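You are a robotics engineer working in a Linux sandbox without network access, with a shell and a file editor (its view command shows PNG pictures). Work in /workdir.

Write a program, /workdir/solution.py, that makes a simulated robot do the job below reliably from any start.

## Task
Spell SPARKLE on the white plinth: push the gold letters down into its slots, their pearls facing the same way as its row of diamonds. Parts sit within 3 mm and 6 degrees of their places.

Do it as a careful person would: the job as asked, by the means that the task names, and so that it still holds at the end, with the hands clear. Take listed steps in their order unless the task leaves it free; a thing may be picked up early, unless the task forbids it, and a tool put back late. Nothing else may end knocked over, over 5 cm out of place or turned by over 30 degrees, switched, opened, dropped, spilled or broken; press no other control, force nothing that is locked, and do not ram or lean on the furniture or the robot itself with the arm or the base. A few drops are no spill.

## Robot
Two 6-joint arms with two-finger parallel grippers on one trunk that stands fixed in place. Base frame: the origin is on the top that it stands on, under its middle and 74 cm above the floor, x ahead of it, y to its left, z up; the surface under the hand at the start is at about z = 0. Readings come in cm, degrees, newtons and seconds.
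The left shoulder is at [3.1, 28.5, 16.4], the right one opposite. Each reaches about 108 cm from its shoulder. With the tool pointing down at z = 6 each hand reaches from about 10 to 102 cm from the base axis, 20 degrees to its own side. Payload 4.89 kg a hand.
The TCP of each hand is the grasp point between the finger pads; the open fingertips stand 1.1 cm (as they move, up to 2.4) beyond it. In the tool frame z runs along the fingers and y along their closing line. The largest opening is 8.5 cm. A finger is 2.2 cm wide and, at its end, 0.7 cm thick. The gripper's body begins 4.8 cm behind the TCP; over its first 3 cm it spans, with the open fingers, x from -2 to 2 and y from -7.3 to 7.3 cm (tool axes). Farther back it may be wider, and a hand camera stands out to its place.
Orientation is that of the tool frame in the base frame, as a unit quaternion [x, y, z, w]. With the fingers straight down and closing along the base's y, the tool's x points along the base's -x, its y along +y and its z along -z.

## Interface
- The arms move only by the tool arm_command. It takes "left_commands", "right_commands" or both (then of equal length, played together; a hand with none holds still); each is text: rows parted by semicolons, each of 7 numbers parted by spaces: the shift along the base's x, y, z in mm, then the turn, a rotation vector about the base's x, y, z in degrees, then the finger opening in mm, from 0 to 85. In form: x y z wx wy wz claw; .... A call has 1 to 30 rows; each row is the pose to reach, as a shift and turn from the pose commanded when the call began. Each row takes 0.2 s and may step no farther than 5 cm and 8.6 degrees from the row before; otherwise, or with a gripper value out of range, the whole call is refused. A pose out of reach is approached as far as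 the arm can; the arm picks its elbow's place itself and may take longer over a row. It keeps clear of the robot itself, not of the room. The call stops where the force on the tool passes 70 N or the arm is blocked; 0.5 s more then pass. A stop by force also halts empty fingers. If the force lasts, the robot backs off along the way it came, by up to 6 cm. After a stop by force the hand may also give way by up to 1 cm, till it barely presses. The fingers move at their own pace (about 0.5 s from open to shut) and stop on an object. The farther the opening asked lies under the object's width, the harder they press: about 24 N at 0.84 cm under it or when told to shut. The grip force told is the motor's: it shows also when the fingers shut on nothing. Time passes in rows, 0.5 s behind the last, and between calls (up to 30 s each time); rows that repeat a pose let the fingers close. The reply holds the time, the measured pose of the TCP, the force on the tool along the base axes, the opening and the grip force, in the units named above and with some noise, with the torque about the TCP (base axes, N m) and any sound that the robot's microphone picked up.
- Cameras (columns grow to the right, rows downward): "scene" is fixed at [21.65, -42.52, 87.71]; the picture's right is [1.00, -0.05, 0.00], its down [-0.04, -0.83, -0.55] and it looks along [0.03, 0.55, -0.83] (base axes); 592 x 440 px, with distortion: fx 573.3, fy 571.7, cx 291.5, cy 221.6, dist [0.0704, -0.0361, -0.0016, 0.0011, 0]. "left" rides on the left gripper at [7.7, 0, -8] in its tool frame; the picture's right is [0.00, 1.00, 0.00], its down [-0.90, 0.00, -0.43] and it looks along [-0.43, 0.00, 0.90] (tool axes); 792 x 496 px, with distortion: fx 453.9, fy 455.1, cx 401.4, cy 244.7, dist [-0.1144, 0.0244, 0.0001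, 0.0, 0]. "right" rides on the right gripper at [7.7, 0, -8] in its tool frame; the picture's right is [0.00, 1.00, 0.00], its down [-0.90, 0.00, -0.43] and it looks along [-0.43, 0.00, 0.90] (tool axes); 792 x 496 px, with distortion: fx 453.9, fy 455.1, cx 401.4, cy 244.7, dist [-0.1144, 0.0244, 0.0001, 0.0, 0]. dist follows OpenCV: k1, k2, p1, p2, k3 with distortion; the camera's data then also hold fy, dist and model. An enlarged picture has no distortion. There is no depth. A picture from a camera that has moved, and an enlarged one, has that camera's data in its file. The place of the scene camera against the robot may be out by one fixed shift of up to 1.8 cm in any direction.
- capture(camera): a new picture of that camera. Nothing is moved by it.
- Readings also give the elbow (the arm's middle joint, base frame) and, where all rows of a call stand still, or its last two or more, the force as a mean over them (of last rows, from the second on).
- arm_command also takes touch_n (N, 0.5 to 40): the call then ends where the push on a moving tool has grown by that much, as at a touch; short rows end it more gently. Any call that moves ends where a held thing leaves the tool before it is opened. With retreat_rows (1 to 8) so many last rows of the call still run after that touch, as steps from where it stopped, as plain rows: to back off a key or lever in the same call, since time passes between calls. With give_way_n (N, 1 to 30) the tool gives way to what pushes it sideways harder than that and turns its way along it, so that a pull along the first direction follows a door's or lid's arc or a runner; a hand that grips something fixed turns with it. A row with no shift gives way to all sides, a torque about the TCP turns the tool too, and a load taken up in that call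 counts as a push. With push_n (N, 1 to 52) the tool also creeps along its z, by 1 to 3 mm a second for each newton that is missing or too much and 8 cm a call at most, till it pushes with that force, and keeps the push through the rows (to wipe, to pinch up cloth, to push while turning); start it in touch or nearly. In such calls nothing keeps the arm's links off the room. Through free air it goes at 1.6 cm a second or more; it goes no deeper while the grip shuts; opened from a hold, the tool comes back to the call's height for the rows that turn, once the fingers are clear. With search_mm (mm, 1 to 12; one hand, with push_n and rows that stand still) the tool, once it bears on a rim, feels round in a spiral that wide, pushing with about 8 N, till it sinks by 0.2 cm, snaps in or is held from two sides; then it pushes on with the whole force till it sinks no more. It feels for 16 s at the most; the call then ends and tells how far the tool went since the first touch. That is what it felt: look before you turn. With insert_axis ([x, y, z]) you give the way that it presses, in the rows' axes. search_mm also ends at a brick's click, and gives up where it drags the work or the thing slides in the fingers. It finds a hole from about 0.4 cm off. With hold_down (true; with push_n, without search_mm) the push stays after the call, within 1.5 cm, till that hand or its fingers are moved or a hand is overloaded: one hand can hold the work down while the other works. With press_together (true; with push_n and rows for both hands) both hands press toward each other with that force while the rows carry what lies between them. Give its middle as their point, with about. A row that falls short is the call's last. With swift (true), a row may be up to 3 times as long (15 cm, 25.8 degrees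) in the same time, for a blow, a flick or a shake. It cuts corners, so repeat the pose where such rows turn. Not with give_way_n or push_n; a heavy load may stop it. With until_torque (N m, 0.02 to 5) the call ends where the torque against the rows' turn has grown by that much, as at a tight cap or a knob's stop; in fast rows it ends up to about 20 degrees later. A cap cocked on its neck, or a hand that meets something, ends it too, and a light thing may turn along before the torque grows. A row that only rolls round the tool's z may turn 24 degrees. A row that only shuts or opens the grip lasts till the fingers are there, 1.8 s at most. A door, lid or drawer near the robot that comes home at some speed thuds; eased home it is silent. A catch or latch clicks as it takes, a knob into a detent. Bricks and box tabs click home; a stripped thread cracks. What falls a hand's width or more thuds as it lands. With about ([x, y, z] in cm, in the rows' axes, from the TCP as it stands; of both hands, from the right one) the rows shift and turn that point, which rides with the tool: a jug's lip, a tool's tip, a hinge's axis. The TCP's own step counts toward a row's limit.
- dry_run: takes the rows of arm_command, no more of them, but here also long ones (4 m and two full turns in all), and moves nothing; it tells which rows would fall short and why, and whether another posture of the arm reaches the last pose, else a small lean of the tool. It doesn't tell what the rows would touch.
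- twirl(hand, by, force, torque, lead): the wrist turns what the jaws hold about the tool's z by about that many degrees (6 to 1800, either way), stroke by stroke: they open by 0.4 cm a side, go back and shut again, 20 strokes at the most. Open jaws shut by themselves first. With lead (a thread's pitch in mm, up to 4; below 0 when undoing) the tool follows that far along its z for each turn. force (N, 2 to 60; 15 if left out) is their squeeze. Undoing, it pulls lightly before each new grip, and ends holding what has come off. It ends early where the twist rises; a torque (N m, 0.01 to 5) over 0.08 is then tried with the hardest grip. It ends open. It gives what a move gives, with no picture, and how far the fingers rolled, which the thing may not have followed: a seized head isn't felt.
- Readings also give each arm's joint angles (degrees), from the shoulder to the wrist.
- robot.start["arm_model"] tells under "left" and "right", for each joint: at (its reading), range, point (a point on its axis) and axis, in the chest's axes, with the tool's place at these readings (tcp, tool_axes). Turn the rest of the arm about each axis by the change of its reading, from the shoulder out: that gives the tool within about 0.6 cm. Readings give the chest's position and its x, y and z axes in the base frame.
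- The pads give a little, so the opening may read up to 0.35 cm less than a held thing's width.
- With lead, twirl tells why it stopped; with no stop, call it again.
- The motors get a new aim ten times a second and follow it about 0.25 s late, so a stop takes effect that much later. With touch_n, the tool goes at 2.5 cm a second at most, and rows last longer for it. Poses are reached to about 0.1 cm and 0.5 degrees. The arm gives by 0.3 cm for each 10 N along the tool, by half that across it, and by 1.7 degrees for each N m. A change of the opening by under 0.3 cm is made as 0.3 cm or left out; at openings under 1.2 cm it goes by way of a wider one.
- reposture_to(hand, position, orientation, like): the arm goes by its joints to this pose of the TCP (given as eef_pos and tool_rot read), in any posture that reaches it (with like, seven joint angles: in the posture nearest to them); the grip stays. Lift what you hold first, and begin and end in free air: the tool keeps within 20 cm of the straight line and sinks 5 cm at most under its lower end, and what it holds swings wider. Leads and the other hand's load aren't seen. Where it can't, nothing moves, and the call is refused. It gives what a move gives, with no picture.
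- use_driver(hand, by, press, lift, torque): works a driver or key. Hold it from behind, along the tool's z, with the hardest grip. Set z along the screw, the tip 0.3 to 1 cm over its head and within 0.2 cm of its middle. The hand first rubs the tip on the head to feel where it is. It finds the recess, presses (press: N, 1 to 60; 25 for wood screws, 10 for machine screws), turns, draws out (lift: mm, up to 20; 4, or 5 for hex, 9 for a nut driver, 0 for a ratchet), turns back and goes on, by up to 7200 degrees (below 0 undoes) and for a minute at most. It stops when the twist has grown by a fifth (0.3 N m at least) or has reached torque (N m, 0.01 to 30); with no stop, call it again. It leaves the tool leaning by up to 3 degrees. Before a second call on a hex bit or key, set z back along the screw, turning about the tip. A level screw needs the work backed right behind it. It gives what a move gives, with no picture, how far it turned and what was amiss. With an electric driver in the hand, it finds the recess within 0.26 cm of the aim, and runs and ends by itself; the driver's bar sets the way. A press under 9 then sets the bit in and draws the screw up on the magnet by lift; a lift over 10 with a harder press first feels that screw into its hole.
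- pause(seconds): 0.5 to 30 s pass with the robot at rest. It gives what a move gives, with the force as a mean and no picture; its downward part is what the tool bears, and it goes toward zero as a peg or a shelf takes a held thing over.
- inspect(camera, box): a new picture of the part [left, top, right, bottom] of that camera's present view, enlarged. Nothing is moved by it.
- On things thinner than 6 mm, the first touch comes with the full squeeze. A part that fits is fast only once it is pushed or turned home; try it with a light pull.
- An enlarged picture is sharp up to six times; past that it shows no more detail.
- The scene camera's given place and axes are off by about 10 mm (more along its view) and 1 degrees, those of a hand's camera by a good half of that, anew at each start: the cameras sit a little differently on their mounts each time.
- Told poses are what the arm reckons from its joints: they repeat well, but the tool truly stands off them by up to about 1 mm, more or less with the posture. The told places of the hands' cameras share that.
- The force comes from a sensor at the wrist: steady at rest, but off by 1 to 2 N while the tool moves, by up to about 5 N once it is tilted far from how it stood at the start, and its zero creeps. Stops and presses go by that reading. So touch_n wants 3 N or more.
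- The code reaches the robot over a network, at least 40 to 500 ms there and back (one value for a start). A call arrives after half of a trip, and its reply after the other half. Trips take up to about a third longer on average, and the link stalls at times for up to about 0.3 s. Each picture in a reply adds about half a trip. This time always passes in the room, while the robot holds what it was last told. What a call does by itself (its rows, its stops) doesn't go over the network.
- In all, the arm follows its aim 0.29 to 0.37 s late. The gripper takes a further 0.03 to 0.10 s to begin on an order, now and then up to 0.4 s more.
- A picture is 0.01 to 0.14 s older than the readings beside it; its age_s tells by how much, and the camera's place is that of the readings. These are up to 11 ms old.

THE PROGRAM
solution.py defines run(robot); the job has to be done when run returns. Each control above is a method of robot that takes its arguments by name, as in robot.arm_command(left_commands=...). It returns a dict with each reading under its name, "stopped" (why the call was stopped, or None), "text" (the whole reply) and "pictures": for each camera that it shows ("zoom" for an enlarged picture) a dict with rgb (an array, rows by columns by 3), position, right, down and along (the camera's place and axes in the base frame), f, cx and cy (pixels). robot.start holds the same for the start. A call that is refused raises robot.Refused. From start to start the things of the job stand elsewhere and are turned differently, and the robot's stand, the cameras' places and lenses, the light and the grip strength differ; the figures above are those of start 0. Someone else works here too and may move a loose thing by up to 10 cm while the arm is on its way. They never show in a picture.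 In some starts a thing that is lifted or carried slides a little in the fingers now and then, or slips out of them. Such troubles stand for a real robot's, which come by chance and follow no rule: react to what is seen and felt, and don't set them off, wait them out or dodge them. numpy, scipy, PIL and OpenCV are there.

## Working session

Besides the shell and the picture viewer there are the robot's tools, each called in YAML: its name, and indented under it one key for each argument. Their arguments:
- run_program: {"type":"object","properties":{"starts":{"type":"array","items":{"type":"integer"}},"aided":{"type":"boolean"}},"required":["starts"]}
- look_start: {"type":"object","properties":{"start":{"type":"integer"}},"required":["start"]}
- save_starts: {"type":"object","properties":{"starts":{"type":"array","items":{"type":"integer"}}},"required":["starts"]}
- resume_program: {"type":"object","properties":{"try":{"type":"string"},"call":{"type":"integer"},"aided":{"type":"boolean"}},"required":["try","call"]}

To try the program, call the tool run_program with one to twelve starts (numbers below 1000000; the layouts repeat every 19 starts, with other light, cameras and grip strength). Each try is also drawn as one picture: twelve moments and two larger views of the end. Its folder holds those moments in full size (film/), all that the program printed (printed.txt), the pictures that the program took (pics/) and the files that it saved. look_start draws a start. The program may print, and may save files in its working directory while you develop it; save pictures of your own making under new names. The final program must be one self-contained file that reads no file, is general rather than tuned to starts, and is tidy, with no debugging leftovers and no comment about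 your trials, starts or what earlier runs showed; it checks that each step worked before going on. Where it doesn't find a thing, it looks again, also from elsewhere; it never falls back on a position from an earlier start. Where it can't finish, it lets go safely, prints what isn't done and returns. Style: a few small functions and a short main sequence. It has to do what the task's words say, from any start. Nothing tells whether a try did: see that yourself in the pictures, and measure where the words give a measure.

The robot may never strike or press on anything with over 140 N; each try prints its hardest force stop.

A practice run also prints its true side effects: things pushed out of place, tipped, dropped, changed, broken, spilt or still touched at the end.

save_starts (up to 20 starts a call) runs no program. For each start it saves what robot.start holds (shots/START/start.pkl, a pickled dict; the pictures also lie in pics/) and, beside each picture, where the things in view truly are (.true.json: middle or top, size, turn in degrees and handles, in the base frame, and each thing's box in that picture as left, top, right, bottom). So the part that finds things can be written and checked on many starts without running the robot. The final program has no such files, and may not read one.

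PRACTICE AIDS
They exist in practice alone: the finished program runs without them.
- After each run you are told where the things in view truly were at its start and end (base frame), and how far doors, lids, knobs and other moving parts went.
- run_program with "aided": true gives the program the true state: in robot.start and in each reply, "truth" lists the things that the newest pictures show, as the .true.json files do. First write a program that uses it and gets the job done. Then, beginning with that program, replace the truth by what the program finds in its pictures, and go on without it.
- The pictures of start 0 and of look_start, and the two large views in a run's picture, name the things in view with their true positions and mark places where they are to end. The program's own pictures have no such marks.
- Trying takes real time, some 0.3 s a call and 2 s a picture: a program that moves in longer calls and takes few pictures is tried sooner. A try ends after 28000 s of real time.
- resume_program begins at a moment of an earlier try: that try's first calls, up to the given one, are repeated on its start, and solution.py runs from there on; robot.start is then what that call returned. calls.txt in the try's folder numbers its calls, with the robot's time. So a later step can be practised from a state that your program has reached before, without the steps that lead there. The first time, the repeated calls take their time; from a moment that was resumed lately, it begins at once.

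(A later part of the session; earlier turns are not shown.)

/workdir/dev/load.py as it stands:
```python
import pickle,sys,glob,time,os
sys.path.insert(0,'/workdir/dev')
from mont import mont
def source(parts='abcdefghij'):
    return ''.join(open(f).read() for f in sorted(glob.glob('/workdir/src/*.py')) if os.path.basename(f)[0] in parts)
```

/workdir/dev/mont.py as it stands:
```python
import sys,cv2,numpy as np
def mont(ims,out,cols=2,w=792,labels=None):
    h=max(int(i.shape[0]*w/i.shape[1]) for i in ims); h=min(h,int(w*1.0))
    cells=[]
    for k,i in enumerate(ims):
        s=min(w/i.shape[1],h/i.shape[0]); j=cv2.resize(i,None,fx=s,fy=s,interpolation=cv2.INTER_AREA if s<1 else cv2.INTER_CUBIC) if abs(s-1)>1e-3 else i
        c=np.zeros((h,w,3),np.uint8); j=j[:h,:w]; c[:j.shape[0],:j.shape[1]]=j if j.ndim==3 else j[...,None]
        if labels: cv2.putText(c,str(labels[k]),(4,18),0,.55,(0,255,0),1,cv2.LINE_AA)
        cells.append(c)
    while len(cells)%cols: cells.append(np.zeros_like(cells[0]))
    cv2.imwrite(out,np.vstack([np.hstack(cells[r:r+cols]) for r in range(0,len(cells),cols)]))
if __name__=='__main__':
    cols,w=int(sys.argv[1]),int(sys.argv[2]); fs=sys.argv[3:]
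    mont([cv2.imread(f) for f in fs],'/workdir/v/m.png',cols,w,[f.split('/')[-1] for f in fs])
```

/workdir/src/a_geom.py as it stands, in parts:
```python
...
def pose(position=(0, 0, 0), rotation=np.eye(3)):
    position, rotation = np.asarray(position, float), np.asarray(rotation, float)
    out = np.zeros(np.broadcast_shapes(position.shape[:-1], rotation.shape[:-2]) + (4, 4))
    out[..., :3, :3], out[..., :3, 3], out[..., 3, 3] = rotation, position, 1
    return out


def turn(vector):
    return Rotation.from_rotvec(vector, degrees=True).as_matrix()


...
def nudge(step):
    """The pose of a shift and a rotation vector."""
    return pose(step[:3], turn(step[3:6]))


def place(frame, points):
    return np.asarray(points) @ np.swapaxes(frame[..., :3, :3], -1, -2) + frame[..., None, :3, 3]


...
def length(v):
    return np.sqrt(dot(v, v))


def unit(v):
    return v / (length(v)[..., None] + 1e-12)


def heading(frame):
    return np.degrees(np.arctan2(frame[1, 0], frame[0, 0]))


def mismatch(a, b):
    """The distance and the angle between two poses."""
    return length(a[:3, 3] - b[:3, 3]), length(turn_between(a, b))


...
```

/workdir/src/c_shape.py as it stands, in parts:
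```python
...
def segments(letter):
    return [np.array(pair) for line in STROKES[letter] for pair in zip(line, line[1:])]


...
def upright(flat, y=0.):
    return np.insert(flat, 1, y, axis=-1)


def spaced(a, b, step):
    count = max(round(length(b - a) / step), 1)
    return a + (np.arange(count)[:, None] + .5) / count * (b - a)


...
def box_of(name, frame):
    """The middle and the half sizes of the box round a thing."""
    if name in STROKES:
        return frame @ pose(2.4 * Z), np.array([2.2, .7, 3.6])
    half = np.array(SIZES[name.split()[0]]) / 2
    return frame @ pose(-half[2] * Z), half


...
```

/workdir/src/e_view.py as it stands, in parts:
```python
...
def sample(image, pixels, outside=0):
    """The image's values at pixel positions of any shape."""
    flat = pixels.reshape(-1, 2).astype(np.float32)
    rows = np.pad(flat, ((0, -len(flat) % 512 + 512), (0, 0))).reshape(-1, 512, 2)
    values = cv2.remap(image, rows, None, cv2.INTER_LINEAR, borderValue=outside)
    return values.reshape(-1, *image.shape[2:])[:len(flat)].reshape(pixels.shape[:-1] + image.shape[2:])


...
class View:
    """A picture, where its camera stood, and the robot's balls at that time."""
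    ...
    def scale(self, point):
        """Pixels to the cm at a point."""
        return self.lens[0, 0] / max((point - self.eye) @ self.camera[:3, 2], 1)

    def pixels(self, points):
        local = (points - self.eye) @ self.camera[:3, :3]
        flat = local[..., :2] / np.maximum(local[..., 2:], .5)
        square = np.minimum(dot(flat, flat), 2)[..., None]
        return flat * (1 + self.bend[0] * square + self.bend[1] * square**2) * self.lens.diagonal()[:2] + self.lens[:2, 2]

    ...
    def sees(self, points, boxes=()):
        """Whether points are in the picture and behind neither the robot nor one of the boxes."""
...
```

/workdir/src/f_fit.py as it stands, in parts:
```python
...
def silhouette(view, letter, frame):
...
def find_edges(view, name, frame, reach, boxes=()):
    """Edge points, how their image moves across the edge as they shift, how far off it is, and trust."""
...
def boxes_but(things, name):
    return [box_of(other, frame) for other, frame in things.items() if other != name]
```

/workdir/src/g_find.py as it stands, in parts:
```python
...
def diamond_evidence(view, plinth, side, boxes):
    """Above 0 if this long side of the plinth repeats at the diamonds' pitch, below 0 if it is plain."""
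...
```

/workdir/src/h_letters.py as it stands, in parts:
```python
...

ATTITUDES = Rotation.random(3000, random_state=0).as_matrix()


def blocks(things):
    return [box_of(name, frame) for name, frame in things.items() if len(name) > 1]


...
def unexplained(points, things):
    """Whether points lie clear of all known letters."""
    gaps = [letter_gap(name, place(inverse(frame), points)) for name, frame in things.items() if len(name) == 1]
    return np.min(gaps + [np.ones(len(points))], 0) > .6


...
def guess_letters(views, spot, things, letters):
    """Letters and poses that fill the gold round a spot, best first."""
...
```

```bash
cd /workdir && python3 - <<'E'
s=open('src/h_letters.py').read()
s=s.replace("if len(name) > 1]","if name not in STROKES]").replace("if len(name) == 1]","if name in STROKES]")
s=s.replace("ATTITUDES = Rotation.random(3000, random_state=0).as_matrix()\n",'''ATTITUDES = Rotation.random(3000, random_state=0).as_matrix()
ABOUT_FACE = nudge(np.r_[0, 0, 0, 0, 0, 180])
''')
s+='''

def pearl_evidence(views, letter, frame, boxes):
    """Above 0 if the views show pearls on the letter's front and none on its back."""
    evidence = 0
    for view in views:
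        facing = unit(view.eye - frame[:3, 3]) @ frame[:3, 1]
        lines = [upright(spaced(a, b, .07), .55 * np.sign(facing)) for a, b in segments(letter)]
        points = place(frame, np.vstack([line[line[:, 2] > .8] for line in lines]))
        light, seen = np.log(sample(view.light, view.pixels(points)) + 10), view.sees(points, boxes)
        if abs(facing) > .3 and seen.sum() > 30:
            ripple = np.median(np.abs(ndimage.gaussian_filter1d(light, 1) - ndimage.gaussian_filter1d(light, 4))[seen])
            evidence -= facing * np.clip(np.log(ripple / .008 + 1e-9), -1.5, 1.5)
    return evidence


def rate(views, letter, frame, things, spread=FREE):
    """Fit a letter; gives a score from its edges and from the gold that it explains, the share of edges and the pose."""
    boxes = boxes_but(things, None)
    frame, share = fit(views, letter, frame, (.5, .3, .15, .1), spread, boxes)
    area = 0
    for view in views:
        mask = silhouette(view, letter, frame) * view.free
        for name in things.keys() & STROKES.keys():
            mask[silhouette(view, name, things[name]) > 0] = 0
        area += (mask * (2 * view.gold - 1)).sum() / view.scale(frame[:3, 3])**2 / len(views)
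    return share + area / 25 + .05 * np.tanh(pearl_evidence(views, letter, frame, boxes)), share, letter, frame


def recognise(views, spot, things):
    """The letter at a spot and its pose, if the views leave no doubt."""
    rated = [rate(views, letter, frame, things) for _, letter, frame in guess_letters(views, spot, things, STROKES)[:6]]
    if not rated:
        return None
    frame = max(rated, key=lambda item: item[0])[3]
    rated += [rate(views, letter, start, things) for letter in STROKES for start in (frame, frame @ ABOUT_FACE)]
    rated.sort(key=lambda item: -item[0])
    score, share, letter, frame = rated[0]
    rivals = [other for other, _, name, at in rated if name != letter or mismatch(at, frame)[1] > 30 and letter != "T"]
    recognise.rated = rated
    return (letter, frame) if share > .6 and score > rivals[0] + .04 else None
'''
open('src/h_letters.py','w').write(s)
E
cd dev && cat > common.py <<'E'
from load import *
exec(source('abcdefghijk'))
def loadrun(d):
    L=pickle.load(open(d+'/log.pkl','rb')); out=[]; M=pickle.load(open(d+'/mount.pkl','rb'))
    for tag,v,tr in L:
        v=View(**v); v.distance={'survey':48,'cal':30,'side':24,'sidez':24}.get(tag[0],22); v.camera=v.told@M[v.hand]
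        if tag[0] in('near','zoom'): v.distance=length(v.eye-tr[tag[1]]['centre'])
        out.append((tag,v,tr))
    return out
def truth_blocks(tr):
    return {n:pose(np.array(t['centre'])+t['size'][2]/2*Z,turn(t['yaw']*Z)) for n,t in tr.items() if len(n)>1}
def overlay(view,letter,frame,r=5.5,out=300):
    c=view.pixels(box_of(letter,frame)[0][:3,3]); s=out/(2*r*view.scale(frame[:3,3]))
    M=np.array([[s,0,out/2-s*c[0]],[0,s,out/2-s*c[1]]]); im=cv2.warpAffine(view.rgb[:,:,::-1],M,(out,out),flags=cv2.INTER_CUBIC)
    p,g,m,t=find_edges(view,letter,frame,.1)
    for (u,v),tt,mm in zip(view.pixels(p)@M[:,:2].T+M[:,2],t,m): cv2.circle(im,(int(u),int(v)),1,(0,255,0) if tt>.5 and abs(mm)<1.5 else (255,0,255),-1)
    return im
E
cat > t_rec.py <<'E'
exec(open('/workdir/dev/common.py').read())
for d in sorted(glob.glob('/workdir/runs/'+sys.argv[1]+'*')):
    L=loadrun(d); known={}
    for tag,v,tr in L:
        if tag[0] in('side','sidez'):
            P=truth_blocks(tr)['plinth']; P,sh=fit([v],'plinth',P,(.4,.2,.1),ON_TABLE); print(tag,'%.2f %.2f'%(sh,diamond_evidence(v,P,tag[1],[])),end='  ')
    print()
    for n in 'SPARKLET':
        e=[x for x in L if x[0]==('near',n)]
        vs=[x[1] for x in e]; tr=e[-1][2]; th=truth_blocks(tr)|known; c=np.array(tr[n]['centre']); t0=time.time()
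        r=recognise(vs,c+np.random.randn(3)*.5,th); R=recognise.rated; _,_,l,f=R[0]
        o=[x for x in R if x[2]!=l or mismatch(x[3],f)[1]>30][:3]
        if r: known[l]=f
        print(d[-2:],n,'OK ' if r and r[0]==n else 'BAD',' '.join('%s %.2f/%.2f'%(l,s,sh) for s,sh,l,_ in [R[0]]+o),'| off',(box_of(n,f)[0][:3,3]-c).round(2),'yaw %.1f %.0f'%(heading(f),tr[n]['yaw']),'pearl',[round(pearl_evidence([v],l,f,[]),1) for v in vs],'%.1fs'%(time.time()-t0))
E
python3 t_rec.py 007
```

```text
('side', 1) 0.97 -0.81  ('sidez', 1) 0.78 -0.76  ('side', -1) 0.97 2.28  ('sidez', -1) 0.85 2.23  
10 S OK  S 1.61/0.99 S 1.21/0.71 R 1.17/0.67 P 1.12/0.68 | off [-0.01 -0.    0.01] yaw -42.2 -42 pearl [np.float64(0.5), np.float64(0.2), np.float64(0.2)] 3.2s
10 P OK  P 1.44/0.95 R 1.38/0.92 R 1.36/0.92 E 1.20/0.80 | off [ 0.    0.   -0.02] yaw -177.7 -173 pearl [0, np.float64(-0.1), np.float64(0.0)] 3.0s
10 A OK  A 1.33/0.97 A 1.24/0.97 A 1.23/0.97 S 0.87/0.59 | off [ 0.05 -0.    0.09] yaw 8.2 8 pearl [0, np.float64(0.8), np.float64(0.9)] 2.7s
10 R OK  R 1.72/0.96 P 1.59/0.91 P 1.59/0.90 E 1.36/0.73 | off [0.09 0.02 0.02] yaw 92.0 92 pearl [np.float64(1.1), np.float64(0.2), np.float64(0.5)] 2.9s
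10 K OK  K 1.59/0.82 E 1.24/0.63 L 1.24/0.71 R 1.19/0.56 | off [-0.1  -0.02 -0.05] yaw 173.9 174 pearl [np.float64(1.5), np.float64(1.0), np.float64(1.0)] 3.1s
10 L OK  L 1.29/0.95 A 0.94/0.68 K 0.93/0.72 A 0.92/0.74 | off [ 0.05 -0.06  0.1 ] yaw -89.6 -90 pearl [0, np.float64(0.5), np.float64(0.7)] 3.1s
10 E OK  E 1.67/0.97 L 1.39/0.86 L 1.39/0.86 P 1.27/0.71 | off [-0.11 -0.06 -0.02] yaw 65.5 66 pearl [np.float64(0.7), np.float64(0.2), np.float64(0.3)] 3.3s
10 T OK  T 0.87/0.64 T 0.81/0.64 T 0.79/0.62 L 0.77/0.56 | off [0.01 0.06 0.78] yaw -89.1 -90 pearl [0, 0, np.float64(0.8)] 3.2s
('side', 1) 0.97 -0.63  ('sidez', 1) 0.81 1.12  ('side', -1) 0.97 3.95  ('sidez', -1) 0.90 2.68  
12 S OK  S 1.62/0.94 S 1.17/0.71 E 1.11/0.61 A 1.08/0.58 | off [-0.06  0.01 -0.01] yaw 74.3 75 pearl [np.float64(1.5), np.float64(1.1), np.float64(1.1)] 2.0s
12 P OK  P 1.55/0.86 R 1.42/0.80 E 1.26/0.69 L 1.11/0.72 | off [ 0.05  0.06 -0.13] yaw 73.0 73 pearl [np.float64(1.3), np.float64(1.0), np.float64(1.1)] 2.7s
12 A OK  A 1.38/0.80 A 1.26/0.78 A 1.19/0.72 A 1.15/0.69 | off [-0.07  0.06  0.09] yaw -178.3 -177 pearl [np.float64(1.5), np.float64(1.1), np.float64(0.5)] 2.5s
12 R OK  R 1.75/0.98 P 1.61/0.92 P 1.61/0.92 E 1.39/0.74 | off [-0.02 -0.12 -0.08] yaw -8.8 -8 pearl [np.float64(1.3), np.float64(1.0), np.float64(1.1)] 2.9s
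12 K OK  K 1.48/0.96 E 1.27/0.83 L 1.22/0.81 L 1.21/0.80 | off [ 0.08 -0.04  0.04] yaw -89.6 -90 pearl [0, np.float64(0.5), np.float64(0.8)] 2.8s
12 L OK  L 1.37/0.97 K 1.00/0.73 E 0.89/0.67 R 0.86/0.64 | off [-0.05  0.03  0.1 ] yaw -89.2 -89 pearl [0, np.float64(0.8), np.float64(0.5)] 2.8s
12 E OK  E 1.64/0.98 L 1.37/0.87 P 1.24/0.71 K 1.24/0.72 | off [-0.02 -0.03  0.02] yaw 94.7 94 pearl [np.float64(1.5), np.float64(1.0), np.float64(0.8)] 3.1s
12 T OK  T 1.35/0.95 T 1.32/0.93 T 1.32/0.93 E 0.94/0.62 | off [0.06 0.08 0.06] yaw -88.9 -90 pearl [0, 0, np.float64(0.3)] 2.9s
('side', 1) 0.93 -1.48  ('sidez', 1) 0.91 -1.56  ('side', -1) 0.97 2.11  ('sidez', -1) 0.85 0.85  
18 S OK  S 1.62/0.97 S 1.15/0.72 A 1.15/0.67 R 1.09/0.67 | off [ 0.   -0.03  0.1 ] yaw -51.0 -50 pearl [np.float64(1.5), np.float64(1.1), np.float64(0.8)] 2.7s
18 P OK  P 1.45/0.96 R 1.41/0.92 R 1.40/0.91 E 1.20/0.74 | off [-0.04  0.   -0.04] yaw -90.6 -90 pearl [0, np.float64(0.9), 0] 3.0s
18 A BAD A 1.34/0.97 A 1.34/0.96 A 1.33/0.95 L 0.95/0.65 | off [ 0.07 -0.04  0.21] yaw -91.3 -90 pearl [0, np.float64(-0.1)] 2.3s
18 R BAD R 1.32/0.91 P 1.29/0.88 S 1.19/0.84 S 1.16/0.82 | off [-0.05 -0.03  0.14] yaw -90.9 -90 pearl [0, np.float64(0.9), 0] 2.8s
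18 K OK  K 1.66/0.92 L 1.28/0.76 L 1.28/0.76 A 1.27/0.70 | off [-0.14 -0.03 -0.02] yaw -177.9 -178 pearl [np.float64(1.5), np.float64(0.3), np.float64(0.2)] 2.8s
18 L OK  L 1.46/0.97 E 0.92/0.64 K 0.90/0.63 P 0.72/0.53 | off [-0.03 -0.1   0.05] yaw 93.7 95 pearl [np.float64(1.5), np.float64(1.1), np.float64(0.8)] 3.0s
18 E OK  E 1.47/0.92 R 1.28/0.76 R 1.27/0.75 P 1.25/0.73 | off [-0.05 -0.07  0.02] yaw -89.7 -90 pearl [0, np.float64(0.8), np.float64(0.5)] 2.9s
18 T OK  T 1.37/0.93 T 1.29/0.92 T 1.23/0.87 E 0.95/0.62 | off [-0.05 -0.05  0.04] yaw -89.2 -90 pearl [0, np.float64(0.5), np.float64(0.7)] 2.9s
('side', 1) 0.97 -1.21  ('sidez', 1) 0.79 -1.23  ('side', -1) 0.94 1.97  ('sidez', -1) 0.87 0.92  
t2 S OK  S 1.63/0.98 S 1.18/0.72 E 1.14/0.64 R 1.13/0.62 | off [-0.09 -0.13 -0.04] yaw -7.2 -8 pearl [np.float64(0.8), np.float64(1.0), np.float64(0.9)] 2.7s
t2 P OK  P 1.62/0.98 R 1.48/0.91 E 1.32/0.79 E 1.28/0.76 | off [-0.16 -0.09  0.  ] yaw -57.3 -58 pearl [np.float64(1.5), np.float64(1.1), np.float64(0.7)] 2.5s
t2 A OK  A 1.55/0.90 A 1.44/0.89 A 1.44/0.89 S 0.92/0.45 | off [-0.03  0.07  0.  ] yaw 75.7 76 pearl [np.float64(1.3), np.float64(0.5), np.float64(0.4)] 2.1s
t2 R OK  R 1.71/0.90 P 1.59/0.85 P 1.59/0.84 E 1.42/0.71 | off [-0.02 -0.12 -0.02] yaw 43.3 43 pearl [np.float64(1.5), np.float64(1.1), np.float64(0.7)] 2.2s
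t2 K OK  K 1.57/0.97 L 1.21/0.82 R 1.11/0.67 E 1.11/0.69 | off [-0.04  0.16  0.13] yaw 31.0 32 pearl [np.float64(1.5), np.float64(1.0), np.float64(0.8)] 3.2s
t2 L OK  L 1.45/0.97 E 0.96/0.67 K 0.82/0.61 A 0.82/0.58 | off [-0.13  0.01 -0.03] yaw -94.1 -95 pearl [np.float64(1.5), np.float64(0.4), np.float64(0.5)] 3.3s
t2 E OK  E 1.52/0.95 K 1.35/0.82 K 1.33/0.80 R 1.29/0.75 | off [-0.1   0.07  0.17] yaw -90.5 -90 pearl [0, np.float64(0.9), 0] 3.2s
t2 T OK  T 1.34/0.94 T 1.32/0.94 T 1.31/0.93 E 0.94/0.62 | off [0.03 0.11 0.18] yaw -91.1 -90 pearl [0, np.float64(0.5), np.float64(-0.2)] 3.1s
```

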